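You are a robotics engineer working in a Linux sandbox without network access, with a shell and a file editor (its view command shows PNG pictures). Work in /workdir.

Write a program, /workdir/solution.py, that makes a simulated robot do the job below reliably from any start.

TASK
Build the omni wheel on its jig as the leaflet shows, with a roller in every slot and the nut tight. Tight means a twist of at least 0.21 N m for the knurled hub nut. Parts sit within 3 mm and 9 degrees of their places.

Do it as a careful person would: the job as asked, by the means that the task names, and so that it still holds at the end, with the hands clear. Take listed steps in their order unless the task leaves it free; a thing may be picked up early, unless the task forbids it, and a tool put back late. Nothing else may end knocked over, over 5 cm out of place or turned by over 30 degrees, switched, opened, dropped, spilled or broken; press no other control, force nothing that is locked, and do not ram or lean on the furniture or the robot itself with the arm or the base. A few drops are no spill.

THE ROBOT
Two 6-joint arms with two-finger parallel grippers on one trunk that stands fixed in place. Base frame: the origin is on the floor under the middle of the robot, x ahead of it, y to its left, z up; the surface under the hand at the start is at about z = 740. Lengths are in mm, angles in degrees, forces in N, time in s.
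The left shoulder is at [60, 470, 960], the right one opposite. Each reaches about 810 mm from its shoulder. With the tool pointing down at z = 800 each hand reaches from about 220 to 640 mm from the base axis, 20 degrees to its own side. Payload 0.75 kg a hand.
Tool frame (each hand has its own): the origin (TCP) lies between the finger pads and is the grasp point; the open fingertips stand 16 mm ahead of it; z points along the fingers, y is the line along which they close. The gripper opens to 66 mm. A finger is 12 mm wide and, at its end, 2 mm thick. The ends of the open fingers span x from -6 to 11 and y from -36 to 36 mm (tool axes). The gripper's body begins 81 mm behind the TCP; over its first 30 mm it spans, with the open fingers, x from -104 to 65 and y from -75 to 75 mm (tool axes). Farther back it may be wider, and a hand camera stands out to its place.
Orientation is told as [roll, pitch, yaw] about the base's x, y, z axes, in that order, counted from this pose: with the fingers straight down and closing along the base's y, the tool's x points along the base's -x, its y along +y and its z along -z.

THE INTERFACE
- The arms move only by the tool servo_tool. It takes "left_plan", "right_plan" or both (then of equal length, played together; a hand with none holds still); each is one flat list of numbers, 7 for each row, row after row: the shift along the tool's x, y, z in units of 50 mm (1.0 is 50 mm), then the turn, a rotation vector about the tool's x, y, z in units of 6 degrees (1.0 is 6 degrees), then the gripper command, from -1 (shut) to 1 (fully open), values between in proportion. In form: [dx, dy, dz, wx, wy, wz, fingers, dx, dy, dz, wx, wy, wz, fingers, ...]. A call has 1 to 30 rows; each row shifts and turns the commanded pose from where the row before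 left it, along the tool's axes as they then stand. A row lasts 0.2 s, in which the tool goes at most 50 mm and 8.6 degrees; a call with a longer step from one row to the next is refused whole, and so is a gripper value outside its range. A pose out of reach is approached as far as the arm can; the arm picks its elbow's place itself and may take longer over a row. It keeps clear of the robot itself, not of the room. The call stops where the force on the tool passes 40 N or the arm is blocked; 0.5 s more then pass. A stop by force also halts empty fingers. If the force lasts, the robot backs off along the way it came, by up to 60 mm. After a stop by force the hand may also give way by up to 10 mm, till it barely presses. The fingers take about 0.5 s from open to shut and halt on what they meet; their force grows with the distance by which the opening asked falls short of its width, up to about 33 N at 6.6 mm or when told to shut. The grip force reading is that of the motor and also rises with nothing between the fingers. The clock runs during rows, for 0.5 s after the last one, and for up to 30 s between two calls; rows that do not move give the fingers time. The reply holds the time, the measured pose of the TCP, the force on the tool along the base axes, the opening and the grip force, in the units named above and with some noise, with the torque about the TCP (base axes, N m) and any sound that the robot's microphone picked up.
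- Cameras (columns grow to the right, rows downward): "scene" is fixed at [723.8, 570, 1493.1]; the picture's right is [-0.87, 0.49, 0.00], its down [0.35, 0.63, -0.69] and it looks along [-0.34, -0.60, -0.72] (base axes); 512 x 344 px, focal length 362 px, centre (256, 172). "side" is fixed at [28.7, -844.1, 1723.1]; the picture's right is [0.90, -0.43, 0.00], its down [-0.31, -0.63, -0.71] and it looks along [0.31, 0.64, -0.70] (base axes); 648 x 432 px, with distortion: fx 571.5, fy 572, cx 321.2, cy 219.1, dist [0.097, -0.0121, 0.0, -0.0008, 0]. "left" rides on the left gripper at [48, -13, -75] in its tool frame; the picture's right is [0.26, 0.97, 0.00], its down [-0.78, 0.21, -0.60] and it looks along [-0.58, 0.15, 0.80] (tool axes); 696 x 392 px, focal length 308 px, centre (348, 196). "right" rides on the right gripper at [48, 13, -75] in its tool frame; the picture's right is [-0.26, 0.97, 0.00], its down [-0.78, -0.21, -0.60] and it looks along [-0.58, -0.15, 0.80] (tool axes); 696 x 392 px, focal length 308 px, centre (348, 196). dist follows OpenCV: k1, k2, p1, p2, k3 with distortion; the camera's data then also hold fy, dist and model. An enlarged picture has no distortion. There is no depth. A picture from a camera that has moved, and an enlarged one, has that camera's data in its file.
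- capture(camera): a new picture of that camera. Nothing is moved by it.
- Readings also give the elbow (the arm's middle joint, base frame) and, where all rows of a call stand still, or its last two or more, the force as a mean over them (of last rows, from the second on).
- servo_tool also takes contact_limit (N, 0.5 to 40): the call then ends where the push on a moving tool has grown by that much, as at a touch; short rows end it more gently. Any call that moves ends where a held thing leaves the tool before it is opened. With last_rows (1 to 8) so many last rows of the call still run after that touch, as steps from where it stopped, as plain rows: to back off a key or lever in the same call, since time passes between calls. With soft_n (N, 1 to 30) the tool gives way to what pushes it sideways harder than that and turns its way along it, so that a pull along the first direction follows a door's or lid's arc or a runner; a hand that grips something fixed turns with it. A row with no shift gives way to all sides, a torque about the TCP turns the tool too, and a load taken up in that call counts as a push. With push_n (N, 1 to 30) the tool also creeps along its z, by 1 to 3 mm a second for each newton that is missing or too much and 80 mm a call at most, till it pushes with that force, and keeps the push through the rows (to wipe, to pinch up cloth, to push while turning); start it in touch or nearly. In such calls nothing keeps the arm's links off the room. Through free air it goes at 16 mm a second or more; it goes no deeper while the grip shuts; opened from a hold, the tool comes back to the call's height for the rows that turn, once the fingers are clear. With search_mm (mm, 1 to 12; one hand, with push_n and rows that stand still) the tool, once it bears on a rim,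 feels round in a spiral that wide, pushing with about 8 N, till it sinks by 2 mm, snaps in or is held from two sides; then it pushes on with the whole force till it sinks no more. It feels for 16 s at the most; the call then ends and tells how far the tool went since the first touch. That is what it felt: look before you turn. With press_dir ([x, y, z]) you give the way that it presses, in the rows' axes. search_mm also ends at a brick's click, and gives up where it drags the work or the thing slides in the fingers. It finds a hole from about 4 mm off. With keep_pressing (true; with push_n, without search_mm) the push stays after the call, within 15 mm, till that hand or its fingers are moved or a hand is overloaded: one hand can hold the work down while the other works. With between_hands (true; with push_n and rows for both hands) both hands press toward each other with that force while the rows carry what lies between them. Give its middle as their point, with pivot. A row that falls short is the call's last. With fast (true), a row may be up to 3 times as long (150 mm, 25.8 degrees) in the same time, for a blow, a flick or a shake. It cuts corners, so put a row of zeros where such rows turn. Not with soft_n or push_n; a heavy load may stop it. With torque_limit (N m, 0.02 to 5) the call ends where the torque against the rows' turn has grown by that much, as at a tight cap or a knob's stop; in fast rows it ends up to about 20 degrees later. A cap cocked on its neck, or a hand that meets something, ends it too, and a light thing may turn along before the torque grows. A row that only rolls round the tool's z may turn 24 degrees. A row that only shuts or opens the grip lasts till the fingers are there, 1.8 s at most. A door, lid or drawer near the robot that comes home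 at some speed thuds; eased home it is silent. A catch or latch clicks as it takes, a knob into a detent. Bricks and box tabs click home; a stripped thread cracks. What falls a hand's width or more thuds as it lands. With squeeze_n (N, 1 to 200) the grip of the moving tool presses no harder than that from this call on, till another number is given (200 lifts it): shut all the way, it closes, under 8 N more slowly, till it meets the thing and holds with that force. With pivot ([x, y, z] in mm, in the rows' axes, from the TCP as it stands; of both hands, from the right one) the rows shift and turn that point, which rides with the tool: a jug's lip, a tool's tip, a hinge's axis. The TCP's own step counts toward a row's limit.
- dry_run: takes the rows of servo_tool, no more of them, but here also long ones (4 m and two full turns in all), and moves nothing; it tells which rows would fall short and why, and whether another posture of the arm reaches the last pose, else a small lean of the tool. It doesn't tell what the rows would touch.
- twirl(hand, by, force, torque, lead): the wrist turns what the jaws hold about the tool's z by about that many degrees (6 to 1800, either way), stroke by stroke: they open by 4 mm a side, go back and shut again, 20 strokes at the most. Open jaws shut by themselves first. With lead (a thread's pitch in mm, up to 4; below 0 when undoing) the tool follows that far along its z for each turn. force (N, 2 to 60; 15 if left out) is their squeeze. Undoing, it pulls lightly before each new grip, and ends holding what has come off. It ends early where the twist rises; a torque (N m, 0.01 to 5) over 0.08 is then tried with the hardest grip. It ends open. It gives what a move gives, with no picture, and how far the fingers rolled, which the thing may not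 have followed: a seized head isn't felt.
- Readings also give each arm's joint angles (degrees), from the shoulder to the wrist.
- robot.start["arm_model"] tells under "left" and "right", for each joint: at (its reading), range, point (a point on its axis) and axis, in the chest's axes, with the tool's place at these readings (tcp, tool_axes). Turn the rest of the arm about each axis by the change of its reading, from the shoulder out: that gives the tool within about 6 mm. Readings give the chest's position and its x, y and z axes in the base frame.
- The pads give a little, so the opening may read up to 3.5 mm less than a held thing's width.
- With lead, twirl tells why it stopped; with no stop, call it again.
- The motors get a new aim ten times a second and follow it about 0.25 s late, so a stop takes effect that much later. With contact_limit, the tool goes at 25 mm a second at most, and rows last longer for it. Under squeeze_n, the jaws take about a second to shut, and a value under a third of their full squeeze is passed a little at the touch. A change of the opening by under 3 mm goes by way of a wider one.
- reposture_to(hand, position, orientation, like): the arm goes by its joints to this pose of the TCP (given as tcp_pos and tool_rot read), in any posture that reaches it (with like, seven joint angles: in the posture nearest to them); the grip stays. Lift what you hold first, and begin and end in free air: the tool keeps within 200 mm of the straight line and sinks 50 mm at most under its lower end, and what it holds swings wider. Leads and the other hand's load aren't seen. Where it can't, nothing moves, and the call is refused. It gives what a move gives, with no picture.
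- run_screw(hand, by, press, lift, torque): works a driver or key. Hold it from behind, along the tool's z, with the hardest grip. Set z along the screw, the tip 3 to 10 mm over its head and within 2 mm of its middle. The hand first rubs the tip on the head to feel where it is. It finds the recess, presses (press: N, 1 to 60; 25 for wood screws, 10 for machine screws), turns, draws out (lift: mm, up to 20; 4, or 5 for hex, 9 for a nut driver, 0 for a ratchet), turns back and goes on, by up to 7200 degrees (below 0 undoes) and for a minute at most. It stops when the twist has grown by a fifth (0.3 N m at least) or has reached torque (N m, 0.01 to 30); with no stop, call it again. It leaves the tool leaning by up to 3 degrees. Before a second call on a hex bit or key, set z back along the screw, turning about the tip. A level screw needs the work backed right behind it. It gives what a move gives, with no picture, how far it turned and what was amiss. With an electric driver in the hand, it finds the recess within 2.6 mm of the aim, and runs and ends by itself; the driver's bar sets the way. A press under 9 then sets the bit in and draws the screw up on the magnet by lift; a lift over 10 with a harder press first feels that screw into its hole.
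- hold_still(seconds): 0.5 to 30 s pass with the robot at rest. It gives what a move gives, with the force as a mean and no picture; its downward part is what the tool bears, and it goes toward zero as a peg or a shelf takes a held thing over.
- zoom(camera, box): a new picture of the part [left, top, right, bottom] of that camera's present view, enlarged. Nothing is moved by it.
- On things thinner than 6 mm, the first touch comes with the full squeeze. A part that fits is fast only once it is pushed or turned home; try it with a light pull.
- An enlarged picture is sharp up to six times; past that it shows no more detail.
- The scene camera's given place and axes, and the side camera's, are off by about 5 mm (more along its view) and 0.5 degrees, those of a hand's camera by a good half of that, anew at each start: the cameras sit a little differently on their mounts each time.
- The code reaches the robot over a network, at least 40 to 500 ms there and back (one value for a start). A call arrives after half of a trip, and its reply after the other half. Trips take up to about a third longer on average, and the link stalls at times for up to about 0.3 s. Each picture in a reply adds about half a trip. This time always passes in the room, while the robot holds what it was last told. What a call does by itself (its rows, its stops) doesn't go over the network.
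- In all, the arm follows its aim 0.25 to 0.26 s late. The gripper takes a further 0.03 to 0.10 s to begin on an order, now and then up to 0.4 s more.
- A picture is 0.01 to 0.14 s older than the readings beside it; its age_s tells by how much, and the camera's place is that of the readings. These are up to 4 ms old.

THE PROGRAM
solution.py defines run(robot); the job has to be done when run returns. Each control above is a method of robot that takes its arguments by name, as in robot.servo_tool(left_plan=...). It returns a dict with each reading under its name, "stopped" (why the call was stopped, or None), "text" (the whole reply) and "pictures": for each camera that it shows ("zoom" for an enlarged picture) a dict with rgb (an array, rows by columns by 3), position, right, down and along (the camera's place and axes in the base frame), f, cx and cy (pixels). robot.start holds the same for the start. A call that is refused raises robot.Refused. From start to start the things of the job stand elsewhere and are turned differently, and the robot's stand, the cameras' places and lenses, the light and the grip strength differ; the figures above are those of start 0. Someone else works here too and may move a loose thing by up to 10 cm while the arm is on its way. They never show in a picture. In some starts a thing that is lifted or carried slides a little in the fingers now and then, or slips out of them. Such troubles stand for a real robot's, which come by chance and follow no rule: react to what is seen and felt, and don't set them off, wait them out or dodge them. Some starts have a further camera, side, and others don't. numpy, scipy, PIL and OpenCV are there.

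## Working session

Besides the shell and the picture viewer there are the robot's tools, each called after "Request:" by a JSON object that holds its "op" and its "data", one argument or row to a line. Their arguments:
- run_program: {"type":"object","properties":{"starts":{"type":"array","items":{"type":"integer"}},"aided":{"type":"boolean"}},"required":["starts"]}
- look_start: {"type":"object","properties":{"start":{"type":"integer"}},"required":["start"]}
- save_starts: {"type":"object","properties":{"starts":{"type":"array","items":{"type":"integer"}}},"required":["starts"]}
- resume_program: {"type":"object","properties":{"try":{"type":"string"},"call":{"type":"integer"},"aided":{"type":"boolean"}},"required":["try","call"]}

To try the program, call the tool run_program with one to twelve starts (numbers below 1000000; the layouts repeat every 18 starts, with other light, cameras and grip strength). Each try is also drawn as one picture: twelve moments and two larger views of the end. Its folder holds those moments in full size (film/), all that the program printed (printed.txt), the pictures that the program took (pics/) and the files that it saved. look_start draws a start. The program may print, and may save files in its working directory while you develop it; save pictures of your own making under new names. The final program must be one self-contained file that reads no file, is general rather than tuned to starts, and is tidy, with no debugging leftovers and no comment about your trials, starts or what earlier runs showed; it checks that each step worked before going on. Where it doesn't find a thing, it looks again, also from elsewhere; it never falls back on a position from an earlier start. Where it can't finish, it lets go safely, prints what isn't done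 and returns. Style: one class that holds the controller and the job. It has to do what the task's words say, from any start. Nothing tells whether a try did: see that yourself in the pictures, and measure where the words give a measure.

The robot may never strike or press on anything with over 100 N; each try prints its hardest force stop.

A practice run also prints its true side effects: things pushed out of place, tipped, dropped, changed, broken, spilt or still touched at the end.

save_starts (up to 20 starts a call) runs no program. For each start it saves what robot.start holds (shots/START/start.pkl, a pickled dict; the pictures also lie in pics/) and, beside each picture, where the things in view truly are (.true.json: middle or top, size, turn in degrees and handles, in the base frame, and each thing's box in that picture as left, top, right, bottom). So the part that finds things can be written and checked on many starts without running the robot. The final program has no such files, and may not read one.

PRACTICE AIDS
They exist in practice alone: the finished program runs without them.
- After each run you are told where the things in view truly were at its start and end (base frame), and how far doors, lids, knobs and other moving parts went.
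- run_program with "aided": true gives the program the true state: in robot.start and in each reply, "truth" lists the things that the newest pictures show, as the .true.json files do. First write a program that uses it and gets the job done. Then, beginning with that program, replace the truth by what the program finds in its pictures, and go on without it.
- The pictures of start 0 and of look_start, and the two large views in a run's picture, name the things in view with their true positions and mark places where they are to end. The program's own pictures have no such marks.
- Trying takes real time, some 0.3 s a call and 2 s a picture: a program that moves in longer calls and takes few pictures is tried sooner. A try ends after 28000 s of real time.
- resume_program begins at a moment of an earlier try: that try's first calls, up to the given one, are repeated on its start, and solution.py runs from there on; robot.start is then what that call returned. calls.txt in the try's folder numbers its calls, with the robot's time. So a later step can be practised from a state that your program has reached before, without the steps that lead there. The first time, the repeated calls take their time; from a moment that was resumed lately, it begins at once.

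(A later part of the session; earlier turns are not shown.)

```bash
cd /workdir && cat src/e_motion.py src/f_plan.py src/h_run.py
```

```text
    # --------------------------------------------------------------------------------- moving

    @staticmethod
    def read_tool(reply, hand):
        roll, pitch, yaw = reply[hand + '_tool_rot']
        return shift(*reply[hand + '_tcp_pos']) @ spin('z', yaw) @ spin('y', pitch) @ spin('x', roll) @ DOWN

    def note(self, reply):
        self.reply = reply
        for hand, arm in self.arms.items():
            self.set_joints(hand, self.read_tool(reply, hand))
            arm.width = reply[hand + '_width']
        self.update_poses()

    def readings_for(self, hand, tools):
        """The joint readings at which the hand truly has these poses."""
        local = motion(self.state[self.frames[hand].at])
        return joints_for(self.arms[hand].shoulder, tools @ inv(local)) - self.state[self.frames[hand + ' arm'].at]

    def tools_for(self, hand, joints):
        joints = joints + self.state[self.frames[hand + ' arm'].at]
        return joint_frames(self.arms[hand].shoulder, joints)[-1] @ motion(self.state[self.frames[hand].at])

    def reposture(self, hand, tool):
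        """Goes to a pose in free air by the robot's own means, after which the aim is known exactly."""
        angles = Rotation.from_matrix((tool @ DOWN)[:3, :3]).as_euler('xyz', degrees=True)
        self.note(self.robot.reposture_to(hand=hand, position=tool[:3, 3].tolist(), orientation=angles.tolist()))
        self.arms[hand].aim, self.arms[hand].way = tool, np.zeros(6)

    def send(self, hand, aims, **options):
        """Plays commanded poses as rows. From a stop on, the robot itself makes up for the sag there."""
        arm, rows = self.arms[hand], []
        for aim in aims:
            step = step_of(inv(arm.aim) @ aim)
            for pose in slide(arm.aim, aim, int(max(norm(step[:3]) / 45, norm(step[3:]) / 8)) + 1):
                rows.append([*step_of(inv(arm.aim) @ pose) / [50, 50, 50, 6, 6, 6], arm.grip])
                arm.aim = pose
        for first in range(0, len(rows), 30):
            plan = {hand + '_plan': np.ravel(rows[first:first + 30]).tolist()}
            self.note(self.robot.servo_tool(**plan, **options))
            if self.reply['stopped']:
                arm.aim, arm.way = self.read_tool(self.reply, hand), np.zeros(6)
                arm.held_up = 0.8 * friction_lag(arm.joints, 0)
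                raise self.Setback(f'the {hand} arm was stopped: {self.reply["stopped"]}')

    def felt(self, hand, change):
        """The part of a change of the joints that shows at the fingertips."""
        lever = self.lever[hand][:, self.frames[hand + ' arm'].at].copy()
        lever[:3] += cross(lever[3:].T, apply(self.pose[hand], FINGERTIP)).T
        lever *= np.array([1, 1, 0.7, 57, 57, 57])[:, None]
        return np.linalg.solve(lever.T @ lever + 1.5 * np.eye(6), lever.T @ lever @ change)

    def aims_for(self, hand, path, least=RELUCTANCE):
        """Commanded poses that lead the joints through path, making up for sag and friction."""
        arm, aims = self.arms[hand], []
        if not np.isfinite(path).all():
            raise self.Setback(f'the {hand} hand cannot reach there')
        mark = arm.joints
        for joints in path:
            moving = np.abs(joints - mark) > least
            arm.way, mark = np.where(moving, np.sign(joints - mark), arm.way), np.where(moving, joints, mark)
            trim = arm.trim[arm.way.astype(int) + 1, np.arange(6)]
            aims.append(joints + friction_lag(joints, arm.way) + trim - arm.held_up)
        return list(joint_frames(arm.shoulder, np.array(aims))[-1])

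    def drive(self, hand, path, rest=1, learn=True, least=RELUCTANCE, **options):
        """Moves the joints through path, one posture a row, and learns from where they come to rest."""
        arm, wish = self.arms[hand], path[-1]
        offset = arm.joints - arm.wish
        if np.abs(offset).max() < 2:
            path = path + np.outer(np.arange(1, len(path) + 1) / len(path), offset - self.felt(hand, offset))
        aims = self.aims_for(hand, path, least)
        self.send(hand, aims + aims[-1:] * rest, **options)
        arm.wish = wish
        if learn:
            miss = np.clip(self.felt(hand, path[-1] - arm.joints), -0.6, 0.6)
            arm.trim += miss * np.where(np.arange(-1, 2)[:, None] == arm.way, 0.35, 0.21)

    def straight(self, hand, goal, stride=8.0, **options):
        step = step_of(inv(self.pose[hand]) @ goal)
        count = int(max(norm(step[:3]) / stride, norm(step[3:]) / 4)) + 1
        self.drive(hand, self.readings_for(hand, slide(self.pose[hand], goal, count)), **options)

    def settle(self, hand, goal, within=0.6, point=FINGERTIP, tries=7, upright=2.0):
        """Corrects the hand's pose until a point of it is that close sideways; gives the miss."""
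        for left in range(tries, -1, -1):
            miss = apply(goal, point) - apply(self.pose[hand], point)
            turn = norm(step_of(inv(self.pose[hand]) @ goal)[3:])
            miss = max(norm(miss[:2]), abs(miss[2]) / upright, turn / 1.5)
            if miss < within or not left:
                self.log('settle', tries - left, miss)
                return miss
            self.straight(hand, goal, least=KEENNESS)

    def set_fingers(self, hand, width, squeeze=HARDEST):
        """Opens the fingers to width, or with a width of 0 shuts them with the given force."""
        arm = self.arms[hand]
        arm.grip = grip_for(width)
        self.send(hand, [arm.aim] * (2 if width else 4), squeeze_n=squeeze)

    # --------------------------------------------------------------------------------- planning

    def held_by(self, hand):
        return next((name for name in self.things if self.frames[name].parent == hand), None)

    def obstacles(self, hand, without=None):
        """Points on all that the hand must not touch, as rows of x, y and z."""
        clouds = [apply(self.pose[name], self.model_of(name).cloud) for name in self.things
                  if name not in (without, self.held_by(hand))]
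        for patch in self.racks.values():
            place = self.on_table(without)[:3, 3] if without else np.full(3, np.inf)
            if place[2] > ROLLER_HEIGHT - 3 or norm((place - patch.mean(0))[:2]) > 35:
                clouds.append(apply(self.pose['table'], patch))
        return np.concatenate([np.zeros((0, 3))] + clouds).T.astype(np.float32, order='C')

    def clearance(self, tool, solids, points, enough):
        """How far the solids, which ride with the tool, stay from the points and from the table."""
        back, height = inv(tool).astype(np.float32), (inv(self.pose['table']) @ tool)[2]
        x, y, z = points = back[:3, :3] @ points + back[:3, 3:]
        least = enough
        for corners, planes in solids:
            (x0, y0, z0), (x1, y1, z1) = corners.min(0) - least, corners.max(0) + least
            near = points[:, (z > z0) & (z < z1) & (y > y0) & (y < y1) & (x > x0) & (x < x1)]
            if near.size:
                least = min(least, (planes[:, :3] @ near - planes[:, 3:]).max(0).min())
            least = min(least, (corners @ height[:3]).min() + height[3] + 5 * (corners[:, 2].max() > 0))
        return least

    def body(self, hand, width, load=None):
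        """The convex solids of a hand, and a box round the thing that it holds."""
        solids = hand_solids(width)
        if load:
            corners = self.model_of(load).corners
            box = block(*np.c_[corners.min(0), corners.max(0)].ravel())
            solids = solids + [placed(inv(self.pose[hand]) @ self.pose[load], box)]
        return [(np.float32(solid[0]), np.float32(hull_planes(solid))) for solid in solids]

    def travel(self, hand, goal, **options):
        """Takes the hand to a pose in the free, on as low an arch as clears everything."""
        arm = self.arms[hand]
        start, end = arm.joints, self.readings_for(hand, goal)
        if not np.isfinite(end).all():
            raise self.Setback(f'the {hand} hand cannot reach there')
        solids = self.body(hand, max(arm.width, (arm.grip + 1) * FULLY_OPEN / 2), self.held_by(hand))
        other = mesh(hand_solids(self.arms[OTHER[hand]].width), spacing=12).cloud
        points = np.hstack([self.obstacles(hand), apply(self.pose[OTHER[hand]], other).T], dtype=np.float32)
        needed = min(self.clearance(tool, solids, points, 15) for tool in (self.pose[hand], goal)) - 2
        best = -np.inf, None
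        for arch in (0, 20, 45, 75, 110, 150):
            count = int(1.3 * max(np.abs((end - start) / JOINT_STRIDE).max(), arch / 10)) + 2
            time = np.linspace(0, 1, count + 1)[1:]
            tools = self.tools_for(hand, start + np.outer(time ** 2 * (3 - 2 * time), end - start))
            tools = shift(z=arch * np.sin(np.pi * time)) @ tools
            path = self.readings_for(hand, tools)
            if not np.abs(np.diff(np.r_[[start], path], axis=0)).max() < 25:
                continue
            between = np.concatenate([slide(a, b, 2) for a, b in zip([self.pose[hand], *tools], tools)])
            room = min(self.clearance(tool, solids, points, needed) for tool in between)
            best = max(best, (room, path), key=lambda option: option[0])
            if room >= needed:
                break
        if best[0] < min(needed, 3):
            raise self.Setback(f'the {hand} hand has no free way')
        self.drive(hand, best[1], rest=2, **options)

    def viewpoint(self, hand, point, distance, azimuth, elevation):
        """The tool's pose from which its camera has the point above the fingers in its picture."""
        sight = self.arms[hand].mount[:3, :3] @ [0, -0.36, 1]
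        sight /= norm(sight)
        turn = leaning(azimuth + 180, 90 - elevation)
        turn = turn @ spin('x', np.degrees(np.arcsin(sight[1]))) @ spin('y', np.degrees(np.arctan2(-sight[0], sight[2])))
        return shift(*point) @ turn @ shift(*(-distance * sight - self.arms[hand].mount[:3, 3]))

    def ease(self, hand, tools, lift):
        """How well the arm reaches poses and those lifted above them: 1 is well, under 0 not at all."""
        rooms = [joint_room(self.readings_for(hand, shift(z=z) @ tools)) for z in (0, lift)]
        return np.minimum(np.min(rooms, 0), 9) / 9

    def best_pose(self, hand, tools, lift, solids, points, floor=-np.inf):
        """The most fitting of some poses of the tool, if its merit is over floor; else None."""
        ease = self.ease(hand, tools, lift)
        merits, best = np.sqrt(ease.clip(0)) - (1 + tools[:, 2, 2]) - np.abs(tools[:, 2, 1]) / 2, None
        for index in sorted(np.flatnonzero(ease > 0), key=lambda index: -merits[index]):
            if merits[index] + 2 <= floor:
                break
            room = self.clearance(tools[index], solids, points, 4.0)
            if room > 0 and merits[index] + np.sqrt(room) > floor:
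                floor = merits[index] + np.sqrt(room)
                best = Record(merit=floor, index=index, room=room)
        return best

    def plan(self, hand, name, seat):
        """How the hand best takes a part and sets it on a seat, or None if it cannot."""
        kind = self.things[name]
        turns, points, best = turns_of(kind), self.obstacles(hand, without=name), None
        bodies = {gap: self.body(hand, KINDS[kind].width + 2 * gap) for gap in GAPS_TO_TAKE}
        for drop in drops_for(seat):
            parting = KINDS[kind].width + 2 * GAP_TO_LET_GO - drop / 2
            solids, place = self.body(hand, parting), self.pose[seat.parent] @ shift(z=drop) @ seat.pose
            for grasp in grasps_of(kind, drop):
                floor = best.merit + drop / 10 - 3.7 if best else -np.inf
                setting = self.best_pose(hand, place @ turns @ grasp, seat.gates[0] + 10, solids, points, floor)
                tools = self.pose[name] @ turns @ grasp
                lowest = (tools[:, 2, :3] @ PAD.T).min(1) + tools[:, 2, 3] - self.pose[name][2, 3]
                above_rails = np.flatnonzero((lowest > -4.2) | (kind != 'roller') | self.is_astray(name))
                for gap in GAPS_TO_TAKE if setting else ():
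                    bonus = setting.merit + (gap - drop) / 10
                    taking = self.best_pose(hand, tools[above_rails], HOVER, bodies[gap], points,
                                            best.merit - bonus if best else -np.inf)
                    if taking:
                        best = Record(hand=hand, name=name, seat=seat, merit=taking.merit + bonus, room=setting.room, grasp=grasp,
                                      width=KINDS[kind].width + 2 * gap, taken=turns[above_rails[taking.index]],
                                      parting=parting, set=turns[setting.index], drop=drop)
            if best and best.room > 2:
                break
        return best

    def replan(self, plan, seat):
        """Fits a plan to the way in which the part now lies in the fingers."""
        plan.seat, plan.grasp = seat, inv(self.pose[plan.name]) @ self.pose[plan.hand]
        turns, solids = turns_of(seat.kind), self.body(plan.hand, plan.parting)
        for drop in drops_for(seat):
            tools = self.pose[seat.parent] @ shift(z=drop) @ seat.pose @ turns @ plan.grasp
            setting = self.best_pose(plan.hand, tools, seat.gates[0] + 10, solids, self.obstacles(plan.hand))
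            if setting:
                plan.set, plan.drop = turns[setting.index], drop
                return
        raise self.Setback(f'the {seat.kind} cannot be set down as it is held')

    # --------------------------------------------------------------------------------- the job

    def put_back(self, hand):
        """Sets the held part down where it was found."""
        plan = self.arms[hand].plan
        seat = seat_for(self.things[plan.name], 'table', self.homes[plan.name], [5], 1.5)
        self.straight(hand, shift(z=self.way_out(plan.name)) @ self.pose[hand], learn=False)
        self.replan(plan, seat)
        self.bring_over(plan)
        self.line_up(plan, 7)
        self.lower(plan)
        self.let_go(plan)

    def put_down(self, hand):
        """Lowers the held part where it is, until it bears on something or is at the table."""
        name = self.held_by(hand)
        height = apply(self.on_table(name), self.model_of(name).corners)[:, 2].min()
        self.attempt(self.straight, hand, shift(z=-height) @ self.pose[hand], learn=False, contact_limit=20)

    def clear_hand(self, hand):
        """Leaves a hand empty and away from the things. A part lost over the jig may be in its seat."""
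        arm = self.arms[hand]
        self.send(hand, [arm.aim] * 3)
        for way in (self.put_back, self.put_back, self.put_down):
            if self.held_by(hand) and self.holds(hand, self.held_by(hand), 3.5):
                self.attempt(way, hand)
        name, low = self.held_by(hand), self.on_table(hand)[2, 3] < 100
        if name:
            self.forget(name)
        if arm.grip == -1:
            self.set_fingers(hand, max(arm.width + 8, 26))
        if low:
            self.withdraw(hand, 30)
        if name and arm.plan.seat.parent != 'table' and norm(self.lost[-1][:2] - self.pose['jig'][:2, 3]) < 80:
            seat = arm.plan.seat
            self.things[name] = seat.kind
            self.attach(name, seat.parent, seat.pose @ arm.plan.set, np.zeros(6))
            self.update_poses()
            self.check(seat, name, hand)

    def unused(self, kind):
        return [name for name in NAMES[kind] if name in self.things and name not in self.seated.values()]

    def fill(self, seat):
        """Mounts a part in a seat. Before the rollers are covered, all of them are looked at again."""
        self.log('checkpoint', seat.label)
        if self.lost or not self.unused(seat.kind):
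            self.search()
        astray = list(filter(self.is_astray, self.unused(seat.kind)))
        if seat.kind == 'spoked plate':
            if astray:
                self.put_back(self.take(seat, astray).hand)
            self.inspect([seat for seat in SEATS if seat.kind in ('slotted plate', 'roller')])
        self.mount(seat, astray or self.unused(seat.kind))

    def close_wheel(self):
        """Screws the nut tight and sees that the wheel then stands true on its jig."""
        self.screw()
        self.view_wheel()
        wheel = inv(self.pose['jig']) @ self.pose['spoked plate']
        self.log('checkpoint', 'wheel', wheel[:3, 3], tilt(wheel), self.wheel_turn())
        if norm(wheel[:3, 3] - [0, 0, WHEEL_HEIGHT]) > 2.5 or tilt(wheel) > 3 or abs(self.wheel_turn()) > 8:
            raise self.Setback('the wheel does not stand true on its jig')
        self.closed = True

    def empty_seats(self):
        return [seat for seat in SEATS if seat.label not in self.seated]

    def advance(self):
        """Does the next step of the job."""
        if 'jig' not in self.things:
            self.survey()
        elif self.empty_seats():
            self.fill(self.empty_seats()[0])
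        else:
            self.close_wheel()

    def attempt(self, step, *arguments, **options):
        """Runs a step and tells whether it worked."""
        try:
            step(*arguments, **options)
        except (self.Setback, self.robot.Refused, np.linalg.LinAlgError) as setback:
            print(f'Setback: {setback}')
            self.log('SETBACK', setback)
            return False
        return True

    def build(self):
        """Does the job. A step that fails is tried anew with cleared hands, up to so many times."""
        setbacks = Counter()
        while not self.closed and max(setbacks.values(), default=0) < PATIENCE:
            if not self.attempt(self.advance):
                setbacks[len(self.seated)] += 1
                for hand in HANDS:
                    if not self.attempt(self.clear_hand, hand):
                        self.attempt(self.clear_hand, hand)
        for hand in HANDS if 'jig' in self.things else ():
            self.attempt(self.stand_by, hand)
        undone = [f'mounting the {seat.label}' for seat in self.empty_seats()]
        undone += [] if self.closed else ['tightening the nut on a wheel that stands true']
        print('Not done: ' + ', '.join(undone) if undone else 'The wheel is built and its nut is tight.')


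def run(robot):
    WheelBuilder(robot).build()
```

```bash
cd /workdir && cat src/g_job.py
```

```text
    # --------------------------------------------------------------------------------- finding the parts

    def stand_by(self, hand):
        """Takes a hand to its post beside the jig, from where its camera watches the other hand."""
        post = self.viewpoint(hand, self.pose['jig'][:3, 3] + [0, 0, 35], 290, -SIDE[hand] * 105, 40)
        if norm(step_of(inv(self.pose[hand]) @ post)[:3]) > 15:
            self.arms[hand].grip = 1.0
            self.travel(hand, post)

    def look_over(self, hand, tool):
        self.travel(hand, tool)
        self.review(self.look(hand))
        for name in self.things:
            if self.is_loose(name):
                self.remember_place(name)

    def remember_place(self, name):
        place = self.on_table(name)
        self.homes.setdefault(name, place)
        if name in ROLLERS and place[2, 3] > ROLLER_HEIGHT - 3 and norm(place[:2, 3] - self.homes[name][:2, 3]) < 15:
            self.racks[name] = apply(shift(*place[:2, 3]), RACK_PATCH)

    def survey(self):
        """Looks over the table with both hands, which finds the things and calibrates the arms."""
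        self.start_estimate()
        self.tries['survey'] += 1
        views = SURVEY if self.tries['survey'] % 2 else SURVEY[::-1]
        for hand in HANDS:
            self.reposture(hand, view_from(hand, 300, 330, 1000, 30, 0))
        for hand in HANDS:
            self.find_fingers(self.look(hand))
            for view in views + SEARCH:
                if view in views or 'jig' not in self.things:
                    self.look_over(hand, view_from(hand, *view))
            if 'jig' not in self.things:
                raise self.Setback('the jig was not found')
            self.stand_by(hand)
            if self.refine([self.look(hand, self.pose['jig'][:3, 3], 110)], ['jig'])['jig'] < 0.5:
                self.things.clear()
                raise self.Setback(f'the {hand} camera does not show the jig where it should be')
        self.search()

    def search(self):
        """Looks for missing parts: round where they were last, then from one place after another."""
        views = []
        while self.lost:
            point = np.r_[self.lost.pop()[:2], TABLE_HEIGHT]
            for hand in sorted(HANDS, key=lambda hand: norm(point - self.arms[hand].shoulder)):
                views.append((hand, self.viewpoint(hand, point, 280, bearing(self.arms[hand].shoulder - point), 62)))
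        views += [(hand, view_from(hand, *view)) for group in (SURVEY[::-1], SEARCH) for hand in HANDS for view in group]
        for hand, tool in views:
            if len(self.things) < len(PARTS) and self.ease(hand, tool, 0) > 0:
                self.stand_by(OTHER[hand])
                self.look_over(hand, tool)

    def refine(self, pictures, names, rough=0.0):
        shares = self.fit(pictures, names, rough=rough)
        self.log('refine', shares, pictures=pictures, names=names)
        return shares

    def top_plate(self):
        return [name for name in ('spoked plate', 'slotted plate') if name in self.seated][:1]

    def landmarks(self):
        """The things on the jig that are large and plain enough to steer by."""
        return ['jig'] + self.top_plate() + ['hub'] * ('hub' in self.seated and 'nut' not in self.seated)

    def watch(self, hand, point, radius):
        """Pictures of a place from both hands. The parts on the jig may have moved within their play."""
        pictures = [self.look(camera, point, radius) for camera in (hand, OTHER[hand])]
        for name in PLAY.keys() & self.seated.keys():
            self.loosen(name, PLAY[name])
        for plate in self.top_plate():
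            before, parent = self.snapshot(), self.frames[plate].parent
            share = self.fit(pictures, ['jig', plate], rough=1.5)[plate]
            self.restore(before)
            if share < 0.6:
                poses = inv(self.pose[parent]) @ self.pose[plate] @ spin('z', [-10, -5, 5, 10])
                found = self.best_fit(pictures, plate, parent, poses, [0.5, 0.5, 0.5, 1, 1, 3], ['jig'], rough=1.5)
                self.log('follow', plate, share, found)
                if found < 0.6:
                    self.restore(before)
        return pictures

    def locate(self, hand, name, anew):
        """Takes a close look at a part that is to be picked up; anew allows for its having moved."""
        kind, picture, before = self.things[name], self.close_up(hand, name), self.snapshot()
        if anew and self.is_loose(name):
            spread = [30, 30, 2, 0, 2, 15] if kind == 'roller' else [30, 30, 0, 0, 0, KINDS[kind].stride]
            poses = self.on_table(name) @ spin('z', yaws_of(kind))
            share = self.best_fit([picture], name, 'table', poses, spread, near=3, rough=2.5)
        else:
            self.loosen(name, [0.3, 0.3, 0.1, 0, 0, 0.3])
            share = self.fit([picture], [name] + self.landmarks() * self.is_astray(name), near=3, rough=1.0)[name]
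        seen, coloured = self.shows(picture, name)
        self.log('locate', name, share, seen, coloured, self.on_table(name)[:3, 3], pictures=[picture], names=[name, hand])
        if share < KINDS[kind].share * (1 if anew else 0.7) + 0.2 * (coloured < 0.3):
            self.restore(before)
            self.forget(name)
            raise self.Setback(f'the {kind} is no longer where it was')

    # --------------------------------------------------------------------------------- mounting a part

    def choose(self, seat, names):
        """The best plan to fill a seat; its own hand comes first, and parts that are near and untried."""
        for hands in ([seat.hand], [OTHER[seat.hand]]) if seat.hand else (HANDS,):
            plans = []
            for hand in hands:
                names.sort(key=lambda name: (self.tries[hand, name], norm(self.pose[name][:2, 3] - self.arms[hand].shoulder[:2])))
                plans += itertools.islice(filter(None, (self.plan(hand, name, seat) for name in names)), 1)
            if plans:
                return max(plans, key=lambda plan: plan.merit - self.tries[plan.hand, plan.name])
        for name in filter(self.is_loose, names):
            self.forget(name)
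        raise self.Setback(f'no {seat.kind} is to be had')

    def take(self, seat, names):
        """Picks up one of the named parts for the seat and gives the plan by which it is held."""
        plan = self.choose(seat, names)
        hand, name = plan.hand, plan.name

        def tool():
            return self.pose[name] @ plan.taken @ plan.grasp

        self.stand_by(OTHER[hand])
        for _ in range(4):
            planned = tool()
            self.log('plan', hand, name, plan.merit, plan.room, plan.drop, plan.width, self.readings_for(hand, planned))
            self.arms[hand].grip = grip_for(plan.width)
            self.travel(hand, shift(z=HOVER - NEARLY) @ backed_off(planned, NEARLY))
            self.locate(hand, name, anew=True)
            moved = step_of(inv(planned) @ tool())
            if norm(moved[:3]) < 5 and norm(moved[3:]) < 8:
                break
            plan = self.plan(hand, name, seat)
            if plan is None:
                raise self.Setback(f'the {seat.kind} cannot be reached')
        self.straight(hand, backed_off(tool(), NEARLY))
        self.locate(hand, name, anew=False)
        self.settle(hand, backed_off(tool(), NEARLY), within=1.0, upright=3)
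        self.straight(hand, backed_off(tool(), 0.5), stride=5)
        self.tries[hand, name] += 1
        for rise in (0, 1.5):
            plan.grasp = inv(self.pose[name] @ plan.taken) @ shift(z=rise) @ tool()
            self.settle(hand, tool(), within=0.8, tries=3, upright=1.5)
            self.log('grasp', step_of(inv(tool()) @ self.pose[hand]))
            self.set_fingers(hand, 0, SQUEEZE)
            self.log('shut', self.arms[hand].width, self.reply[hand + '_grip_force'])
            if self.holds(hand, name, 1.3):
                break
            self.set_fingers(hand, plan.width)
        else:
            raise self.Setback(f'the fingers did not take the {seat.kind} cleanly')
        lift, self.arms[hand].plan = self.way_out(name), plan
        if self.is_loose(name):
            self.homes[name] = self.on_table(name)
        self.attach(name, hand, shift(*FINGERTIP), [1.5, 0.3, 1.5, 1, 3, 1],
                    rest=shift(*np.negative(FINGERTIP)) @ inv(plan.grasp))
        self.update_poses()
        self.straight(hand, shift(z=lift) @ self.pose[hand], learn=False)
        return plan

    def holds(self, hand, name, tolerance):
        return abs(self.arms[hand].width + PAD_GIVE - KINDS[self.things[name]].width) < tolerance

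    def way_out(self, name):
        """How far a part has to be lifted to be free, also of the stud."""
        x, y, z = (inv(self.pose['jig']) @ self.pose[name])[:3, 3]
        return max(LIFT, STUD_TOP + 10 - z) if np.hypot(x, y) < 10 and name != 'hub' else LIFT

    def measure(self, hand, seat):
        """Measures the held part against the wheel, with the cameras of both hands."""
        name = self.held_by(hand)
        if not self.holds(hand, name, 3.5):
            raise self.Setback(f'the {seat.kind} is no longer in the fingers')
        self.attach(name, hand, shift(*FINGERTIP), [2.5, 0.5, 2.5, 1.5, 5, 1.5],
                    rest=shift(*np.negative(FINGERTIP)) @ inv(self.pose[hand]) @ self.pose[name])
        model = self.model_of(name)
        ends = apply(self.pose[name], model.middle), (self.pose[seat.parent] @ seat.pose)[:3, 3]
        pictures = self.watch(hand, np.mean(ends, 0), max(model.radius, 30) + norm(ends[0] - ends[1]) / 2)
        held, before = inv(self.pose[hand]) @ self.pose[name], self.snapshot()
        share = self.refine(pictures, self.landmarks() + [name], rough=1.5)[name]
        if share < KINDS[seat.kind].share:
            self.restore(before)
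            poses = shift(*FINGERTIP) @ spin('y', [0, -15, 15, -30, 30]) @ shift(*np.negative(FINGERTIP)) @ held
            share = self.best_fit(pictures, name, hand, poses, [5, 5, 5, 6, 6, 6], self.landmarks(), near=8, rough=2.5)
        self.log('in hand', share, step_of(inv(self.pose[name]) @ self.pose[hand] @ inv(self.arms[hand].plan.grasp)), self.doubt(name, seat.parent), pictures=pictures * int(share < 0.5), names=[name])

    def tool_at(self, plan, height):
        """The hand's pose with its part at that height over the seat."""
        part = self.pose[plan.seat.parent] @ shift(z=height) @ plan.seat.pose @ plan.set
        return part @ inv(self.pose[plan.name]) @ self.pose[plan.hand]

    def height_of(self, plan):
        return (inv(self.pose[plan.seat.parent]) @ self.pose[plan.name])[2, 3] - plan.seat.pose[2, 3]

    def bring_over(self, plan):
        """Carries the held part to above its seat and measures how it lies in the fingers."""
        for _ in range(3):
            self.travel(plan.hand, self.tool_at(plan, plan.seat.gates[0] + 10))
            self.measure(plan.hand, plan.seat)
            slid = step_of(inv(self.pose[plan.name] @ plan.grasp) @ self.pose[plan.hand])
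            if norm(slid[:3]) < 4 and norm(slid[3:]) < 10:
                return
            self.replan(plan, plan.seat)

    def line_up(self, plan, height):
        origin, within = (inv(self.pose[plan.hand]) @ self.pose[plan.name])[:3, 3], plan.seat.within
        self.straight(plan.hand, self.tool_at(plan, height))
        self.settle(plan.hand, self.tool_at(plan, height), within, origin, upright=2.5 / within)

    def wiggle(self, plan, height, radius):
        """Circles the held part and rocks it to and fro, pressing it down toward that height."""
        time = np.linspace(0, 2 * np.pi, 21)[1:]
        reach, axis = radius * np.abs(np.sin(time / 2)) ** 0.7, shift(*self.pose[plan.name][:3, 3])
        sway = shift(reach * np.cos(2 * time), reach * np.sin(2 * time)) @ axis @ spin('z', 2.5 * np.sin(3 * time)) @ inv(axis)
        self.drive(plan.hand, self.readings_for(plan.hand, sway @ self.tool_at(plan, height)), learn=False)

    def pass_gate(self, plan, gate):
        """Leads the held part past a rim. Where it catches it is wiggled, or lifted and measured anew."""
        below, through = max(gate - 6, plan.drop), max(gate - 2.5, 2)
        for attempt in range(5):
            self.line_up(plan, gate + 3)
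            self.straight(plan.hand, self.tool_at(plan, below), stride=4.5, learn=False)
            self.log('gate', gate, self.height_of(plan), step_of(inv(self.tool_at(plan, below)) @ self.pose[plan.hand]), self.reply[plan.hand + '_contact_force'])
            if self.height_of(plan) > through and plan.seat.kind != 'roller':
                self.wiggle(plan, below, 2 + attempt / 2)
                self.log('wiggled', gate, self.height_of(plan), step_of(inv(self.tool_at(plan, below)) @ self.pose[plan.hand]), self.reply[plan.hand + '_contact_force'])
            if self.height_of(plan) < through:
                return
            self.straight(plan.hand, self.tool_at(plan, gate + 5), learn=False)
            self.measure(plan.hand, plan.seat)
        raise self.Setback(f'the {plan.seat.kind} does not go in')

    def lower(self, plan):
        """Takes the held part the rest of the way down."""
        for press in (0, 4):
            left = self.height_of(plan) - plan.drop
            if left > 1.5:
                self.straight(plan.hand, self.tool_at(plan, plan.drop - min(left, press)), stride=5, learn=False)
        self.log('down', self.height_of(plan), step_of(inv(self.tool_at(plan, plan.drop)) @ self.pose[plan.hand]))

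    def let_go(self, plan):
        self.set_fingers(plan.hand, plan.parting)
        self.attach(plan.name, plan.seat.parent, plan.seat.pose @ plan.set, [1, 1, 2, 2, 2, 3])
        self.withdraw(plan.hand, plan.seat.gates[0] + 8)

    def withdraw(self, hand, lift):
        """Draws open fingers off a part and up."""
        clear = backed_off(self.pose[hand], 12)
        path = np.r_[slide(self.pose[hand], clear, 3), slide(clear, shift(z=lift) @ clear, 2 + int(lift / 10))]
        self.drive(hand, self.readings_for(hand, path), learn=False)

    def sits(self, pictures, seat, name):
        """Whether the pictures show a part in its place; one that they do not show at all is forgotten."""
        about, place = KINDS[seat.kind], inv(self.pose[seat.parent]) @ self.pose[name]
        others = [other for other in self.landmarks() if other != name]
        share = self.best_fit(pictures, name, seat.parent, [place], [1, 1, 2, 2, 2, 3], others, rough=1.5)
        if share < about.share:
            poses = [place @ shift(z=z) @ spin(axis, angle) for z, size in ((0, 0), (4, 6), (8, 20))
                     for axis in 'xy' for angle in {size, -size}]
            share = self.best_fit(pictures, name, seat.parent, poses[1:], [3, 3, 3, 8, 8, 8], near=4, rough=2.5)
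        off = inv(self.pose[seat.parent] @ seat.pose) @ self.pose[name]
        if seat.kind == 'roller':
            askew = np.degrees(np.arccos(min(abs(off[0, 0]), 1))) / 8
        else:
            askew = max(tilt(off) / 2.5, abs(wrap(bearing(off[:2, 0]), about.period)) / 8 if about.period else 0)
        self.log('sits', name, share, off[:3, 3], askew, pictures=pictures, names=others + [name])
        if share < about.share:
            self.forget(name)
        return name in self.things and norm(off[:3, 3]) < 2 and askew < 1

    def check(self, seat, name, hand):
        """Notes a part as seated if both cameras show it so."""
        model = self.model_of(name)
        if not self.sits(self.watch(hand, apply(self.pose[name], model.middle), model.radius + 20), seat, name):
            raise self.Setback(f'the {seat.label} does not sit in its place')
        self.seated[seat.label] = name

    def view_wheel(self):
        """Pictures of the whole wheel from both posts."""
        for hand in HANDS:
            self.stand_by(hand)
        pictures = self.watch(HANDS[0], apply(self.pose['hub'], [0, 0, 28]), 62)
        self.refine(pictures, self.landmarks(), rough=1.5)
        return pictures

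    def inspect(self, seats):
        """Sees that the parts of these seats are still in them."""
        pictures = self.view_wheel()
        for seat in seats:
            if not self.sits(pictures, seat, self.seated[seat.label]):
                del self.seated[seat.label]
                raise self.Setback(f'the {seat.label} is no longer in its place')

    def mount(self, seat, names):
        if seat.kind == 'roller':
            azimuth = 30 * round((seat.azimuth - bearing(self.pose[seat.parent][:2, 0])) / 30)
            seat.pose = spin('z', azimuth) @ shift(52.3, 0, 12) @ spin('z', 90)
        plan = self.take(seat, names)
        self.bring_over(plan)
        for gate in seat.gates:
            self.pass_gate(plan, gate)
        self.lower(plan)
        if seat.kind == 'nut':
            self.start_nut(plan.hand)
        else:
            self.let_go(plan)
            self.check(seat, plan.name, plan.hand)
```

Request:
{"op": "run_program", "data": {
  "starts": [24,28,15,41],
  "aided": true
}}

```text
start 24: the program ran to its end; ended at 5221 s after 2866 calls; force stops 0; side effects: none; picture: runs/027_start24/film.png
truly, at the start (base frame, mm): hexagon hub middle [510.0, -132.0, 773.0], turned -113.0 degrees; slotted plate middle [626.0, 216.0, 748.0], turned -97.0 degrees; spoked plate middle [660.0, -147.0, 750.0], turned -90.0 degrees; clamp collar middle [434.0, 138.0, 744.0], turned -86.0 degrees; rubber roller middle [380.0, 310.0, 756.0], turned -53.0 degrees; rubber roller middle [409.0, 272.0, 756.0], turned -53.0 degrees; rubber roller middle [438.0, 233.0, 756.0], turned -53.0 degrees; rubber roller middle [425.0, 344.0, 756.0], turned -53.0 degrees; rubber roller middle [454.0, 305.0, 756.0], turned -53.0 degrees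; rubber roller middle [483.0, 267.0, 756.0], turned -53.0 degrees; rubber roller middle [427.0, -239.0, 756.0], turned -104.0 degrees; rubber roller middle [415.0, -286.0, 756.0], turned -104.0 degrees; rubber roller middle [403.0, -332.0, 756.0], turned -104.0 degrees; rubber roller middle [481.0, -253.0, 756.0], turned -104.0 degrees; rubber roller middle [469.0, -299.0, 756.0], turned -104.0 degrees; rubber roller middle [458.0, -346.0, 756.0], turned -104.0 degrees
truly, at the end (base frame, mm): hexagon hub middle [565.0, 0.0, 782.0], turned 153.0 degrees; slotted plate middle [565.0, 0.0, 767.0], turned -150.0 degrees; spoked plate middle [565.0, 0.0, 785.0], turned -83.0 degrees; clamp collar middle [566.0, 0.0, 799.0], turned 28.0 degrees; rubber roller middle [380.0, 310.0, 756.0], turned -53.0 degrees; rubber roller middle [409.0, 272.0, 756.0], turned -53.0 degrees; rubber roller middle [438.0, 233.0, 756.0], turned -53.0 degrees; rubber roller middle [425.0, 344.0, 756.0], turned -53.0 degrees; rubber roller middle [454.0, 305.0, 756.0], turned -53.0 degrees; rubber roller middle [483.0, 267.0, 756.0], turned -53.0 degrees; rubber roller middle [427.0, -239.0, 756.0], turned -104.0 degrees; rubber roller middle [415.0, -286.0, 756.0], turned -104.0 degrees; rubber roller middle [403.0, -332.0, 756.0], turned -104.0 degrees; rubber roller middle [481.0, -253.0, 756.0], turned -104.0 degrees; rubber roller middle [469.0, -299.0, 756.0], turned -104.0 degrees; rubber roller middle [458.0, -346.0, 756.0], turned -104.0 degrees
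Setback: the collar is no longer where it was
Setback: the wheel does not stand true on its jig
Setback: the wheel does not stand true on its jig
Setback: the wheel does not stand true on its jig
Setback: the wheel does not stand true on its jig
Setback: the wheel does not stand true on its jig
Setback: the wheel does not stand true on its jig
The wheel is built and its nut is tight.
real 8091

start 28: the program ran to its end; ended at 575 s after 284 calls; force stops 0; side effects: none; picture: runs/027_start28/film.png
truly, at the start (base frame, mm): hexagon hub middle [416.0, -57.0, 773.0], turned -105.0 degrees; slotted plate middle [621.0, 194.0, 748.0], turned -81.0 degrees; spoked plate middle [531.0, -173.0, 750.0], turned -101.0 degrees; clamp collar middle [468.0, 28.0, 744.0], turned -80.0 degrees; rubber roller middle [416.0, 321.0, 756.0], turned -98.0 degrees; rubber roller middle [409.0, 273.0, 756.0], turned -98.0 degrees; rubber roller middle [403.0, 226.0, 756.0], turned -98.0 degrees; rubber roller middle [471.0, 314.0, 756.0], turned -98.0 degrees; rubber roller middle [465.0, 266.0, 756.0], turned -98.0 degrees; rubber roller middle [458.0, 218.0, 756.0], turned -98.0 degrees; rubber roller middle [339.0, -196.0, 756.0], turned -92.0 degrees; rubber roller middle [337.0, -244.0, 756.0], turned -92.0 degrees; rubber roller middle [336.0, -292.0, 756.0], turned -92.0 degrees; rubber roller middle [395.0, -198.0, 756.0], turned -92.0 degrees; rubber roller middle [393.0, -246.0, 756.0], turned -92.0 degrees; rubber roller middle [392.0, -293.0, 756.0], turned -92.0 degrees
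truly, at the end (base frame, mm): hexagon hub middle [565.0, 0.0, 782.0], turned -30.0 degrees; slotted plate middle [566.0, 0.0, 767.0], turned -31.0 degrees; spoked plate middle [565.0, 0.0, 785.0], turned -30.0 degrees; clamp collar middle [566.0, 0.0, 799.0], turned -74.0 degrees; rubber roller middle [416.0, 321.0, 756.0], turned -98.0 degrees; rubber roller middle [409.0, 273.0, 756.0], turned -98.0 degrees; rubber roller middle [403.0, 226.0, 756.0], turned -98.0 degrees; rubber roller middle [471.0, 314.0, 756.0], turned -98.0 degrees; rubber roller middle [465.0, 266.0, 756.0], turned -98.0 degrees; rubber roller middle [458.0, 218.0, 756.0], turned -98.0 degrees; rubber roller middle [339.0, -196.0, 756.0], turned -92.0 degrees; rubber roller middle [337.0, -244.0, 756.0], turned -92.0 degrees; rubber roller middle [336.0, -292.0, 756.0], turned -92.0 degrees; rubber roller middle [395.0, -198.0, 756.0], turned -92.0 degrees; rubber roller middle [393.0, -246.0, 756.0], turned -92.0 degrees; rubber roller middle [392.0, -293.0, 756.0], turned -92.0 degrees
Setback: the left arm was stopped: stopped in row 9 (left hand): the held thing left the tool; the commanded pose is now the measured one
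Setback: the nut does not sit in its place
Setback: the nut is no longer where it was
Setback: the nut is no longer where it was
Setback: the nut is no longer where it was
Setback: the nut is no longer where it was
Setback: the nut is no longer where it was
Setback: the nut is no longer where it was
Setback: the nut is no longer where it was
Not done: mounting the nut, tightening the nut on a wheel that stands true
real 575

start 15: the program ran to its end; ended at 3017 s after 1780 calls; force stops 0; side effects: none; picture: runs/027_start15/film.png
truly, at the start (base frame, mm): hexagon hub middle [511.0, -145.0, 773.0], turned -78.0 degrees; slotted plate middle [612.0, 146.0, 748.0], turned -72.0 degrees; spoked plate middle [660.0, -131.0, 750.0], turned -102.0 degrees; clamp collar middle [423.0, 104.0, 744.0], turned -105.0 degrees; rubber roller middle [409.0, 291.0, 756.0], turned -81.0 degrees; rubber roller middle [416.0, 244.0, 756.0], turned -81.0 degrees; rubber roller middle [423.0, 196.0, 756.0], turned -81.0 degrees; rubber roller middle [464.0, 300.0, 756.0], turned -81.0 degrees; rubber roller middle [471.0, 252.0, 756.0], turned -81.0 degrees; rubber roller middle [479.0, 205.0, 756.0], turned -81.0 degrees; rubber roller middle [449.0, -256.0, 756.0], turned -80.0 degrees; rubber roller middle [457.0, -303.0, 756.0], turned -80.0 degrees; rubber roller middle [466.0, -351.0, 756.0], turned -80.0 degrees; rubber roller middle [504.0, -246.0, 756.0], turned -80.0 degrees; rubber roller middle [513.0, -293.0, 756.0], turned -80.0 degrees; rubber roller middle [521.0, -341.0, 756.0], turned -80.0 degrees
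truly, at the end (base frame, mm): hexagon hub middle [565.0, 0.0, 782.0], turned -26.0 degrees; slotted plate middle [565.0, 0.0, 767.0], turned -85.0 degrees; spoked plate middle [566.0, 0.0, 785.0], turned -52.0 degrees; clamp collar middle [565.0, 0.0, 799.0], turned 98.0 degrees; rubber roller middle [409.0, 291.0, 756.0], turned -81.0 degrees; rubber roller middle [416.0, 244.0, 756.0], turned -81.0 degrees; rubber roller middle [423.0, 196.0, 756.0], turned -81.0 degrees; rubber roller middle [464.0, 300.0, 756.0], turned -81.0 degrees; rubber roller middle [471.0, 252.0, 756.0], turned -81.0 degrees; rubber roller middle [479.0, 205.0, 756.0], turned -81.0 degrees; rubber roller middle [449.0, -256.0, 756.0], turned -80.0 degrees; rubber roller middle [457.0, -303.0, 756.0], turned -80.0 degrees; rubber roller middle [466.0, -351.0, 756.0], turned -80.0 degrees; rubber roller middle [504.0, -246.0, 756.0], turned -80.0 degrees; rubber roller middle [513.0, -293.0, 756.0], turned -80.0 degrees; rubber roller middle [521.0, -341.0, 756.0], turned -80.0 degrees
Setback: the slotted plate is no longer where it was
Setback: the wheel does not stand true on its jig
Setback: the wheel does not stand true on its jig
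Setback: the wheel does not stand true on its jig
The wheel is built and its nut is tight.
real 4420

start 41: the program ran to its end; ended at 880 s after 374 calls; force stops 0; side effects: none; picture: runs/027_start41/film.png
truly, at the start (base frame, mm): hexagon hub middle [501.0, -119.0, 773.0], turned -101.0 degrees; slotted plate middle [638.0, 230.0, 748.0], turned -52.0 degrees; spoked plate middle [632.0, -215.0, 750.0], turned -72.0 degrees; clamp collar middle [419.0, 104.0, 744.0], turned -65.0 degrees; rubber roller middle [433.0, 307.0, 756.0], turned -105.0 degrees; rubber roller middle [420.0, 261.0, 756.0], turned -105.0 degrees; rubber roller middle [408.0, 215.0, 756.0], turned -105.0 degrees; rubber roller middle [487.0, 292.0, 756.0], turned -105.0 degrees; rubber roller middle [474.0, 246.0, 756.0], turned -105.0 degrees; rubber roller middle [462.0, 200.0, 756.0], turned -105.0 degrees; rubber roller middle [400.0, -203.0, 756.0], turned -107.0 degrees; rubber roller middle [386.0, -249.0, 756.0], turned -107.0 degrees; rubber roller middle [372.0, -295.0, 756.0], turned -107.0 degrees; rubber roller middle [453.0, -219.0, 756.0], turned -107.0 degrees; rubber roller middle [439.0, -265.0, 756.0], turned -107.0 degrees; rubber roller middle [425.0, -311.0, 756.0], turned -107.0 degrees
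truly, at the end (base frame, mm): hexagon hub middle [565.0, 0.0, 782.0], turned -31.0 degrees; slotted plate middle [565.0, 0.0, 767.0], turned -91.0 degrees; spoked plate middle [614.0, -109.0, 756.0], turned -46.0 degrees; clamp collar middle [419.0, 104.0, 744.0], turned -65.0 degrees; rubber roller middle [433.0, 307.0, 756.0], turned -105.0 degrees; rubber roller middle [420.0, 261.0, 756.0], turned -105.0 degrees; rubber roller middle [408.0, 215.0, 756.0], turned -105.0 degrees; rubber roller middle [487.0, 292.0, 756.0], turned -105.0 degrees; rubber roller middle [474.0, 246.0, 756.0], turned -105.0 degrees; rubber roller middle [462.0, 200.0, 756.0], turned -105.0 degrees; rubber roller middle [400.0, -203.0, 756.0], turned -107.0 degrees; rubber roller middle [386.0, -249.0, 756.0], turned -107.0 degrees; rubber roller middle [372.0, -295.0, 756.0], turned -107.0 degrees; rubber roller middle [453.0, -219.0, 756.0], turned -107.0 degrees; rubber roller middle [439.0, -265.0, 756.0], turned -107.0 degrees; rubber roller middle [425.0, -311.0, 756.0], turned -107.0 degrees
Setback: the right arm was stopped: stopped in row 10 (right hand): the held thing left the tool; the commanded pose is now the measured one
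Setback: the spoked plate does not sit in its place
Setback: no spoked plate is to be had
Setback: no spoked plate is to be had
Setback: no spoked plate is to be had
Setback: no spoked plate is to be had
Setback: no spoked plate is to be had
Setback: no spoked plate is to be had
Setback: no spoked plate is to be had
Not done: mounting the spoked plate, mounting the collar, mounting the nut, tightening the nut on a wheel that stands true
real 957
```

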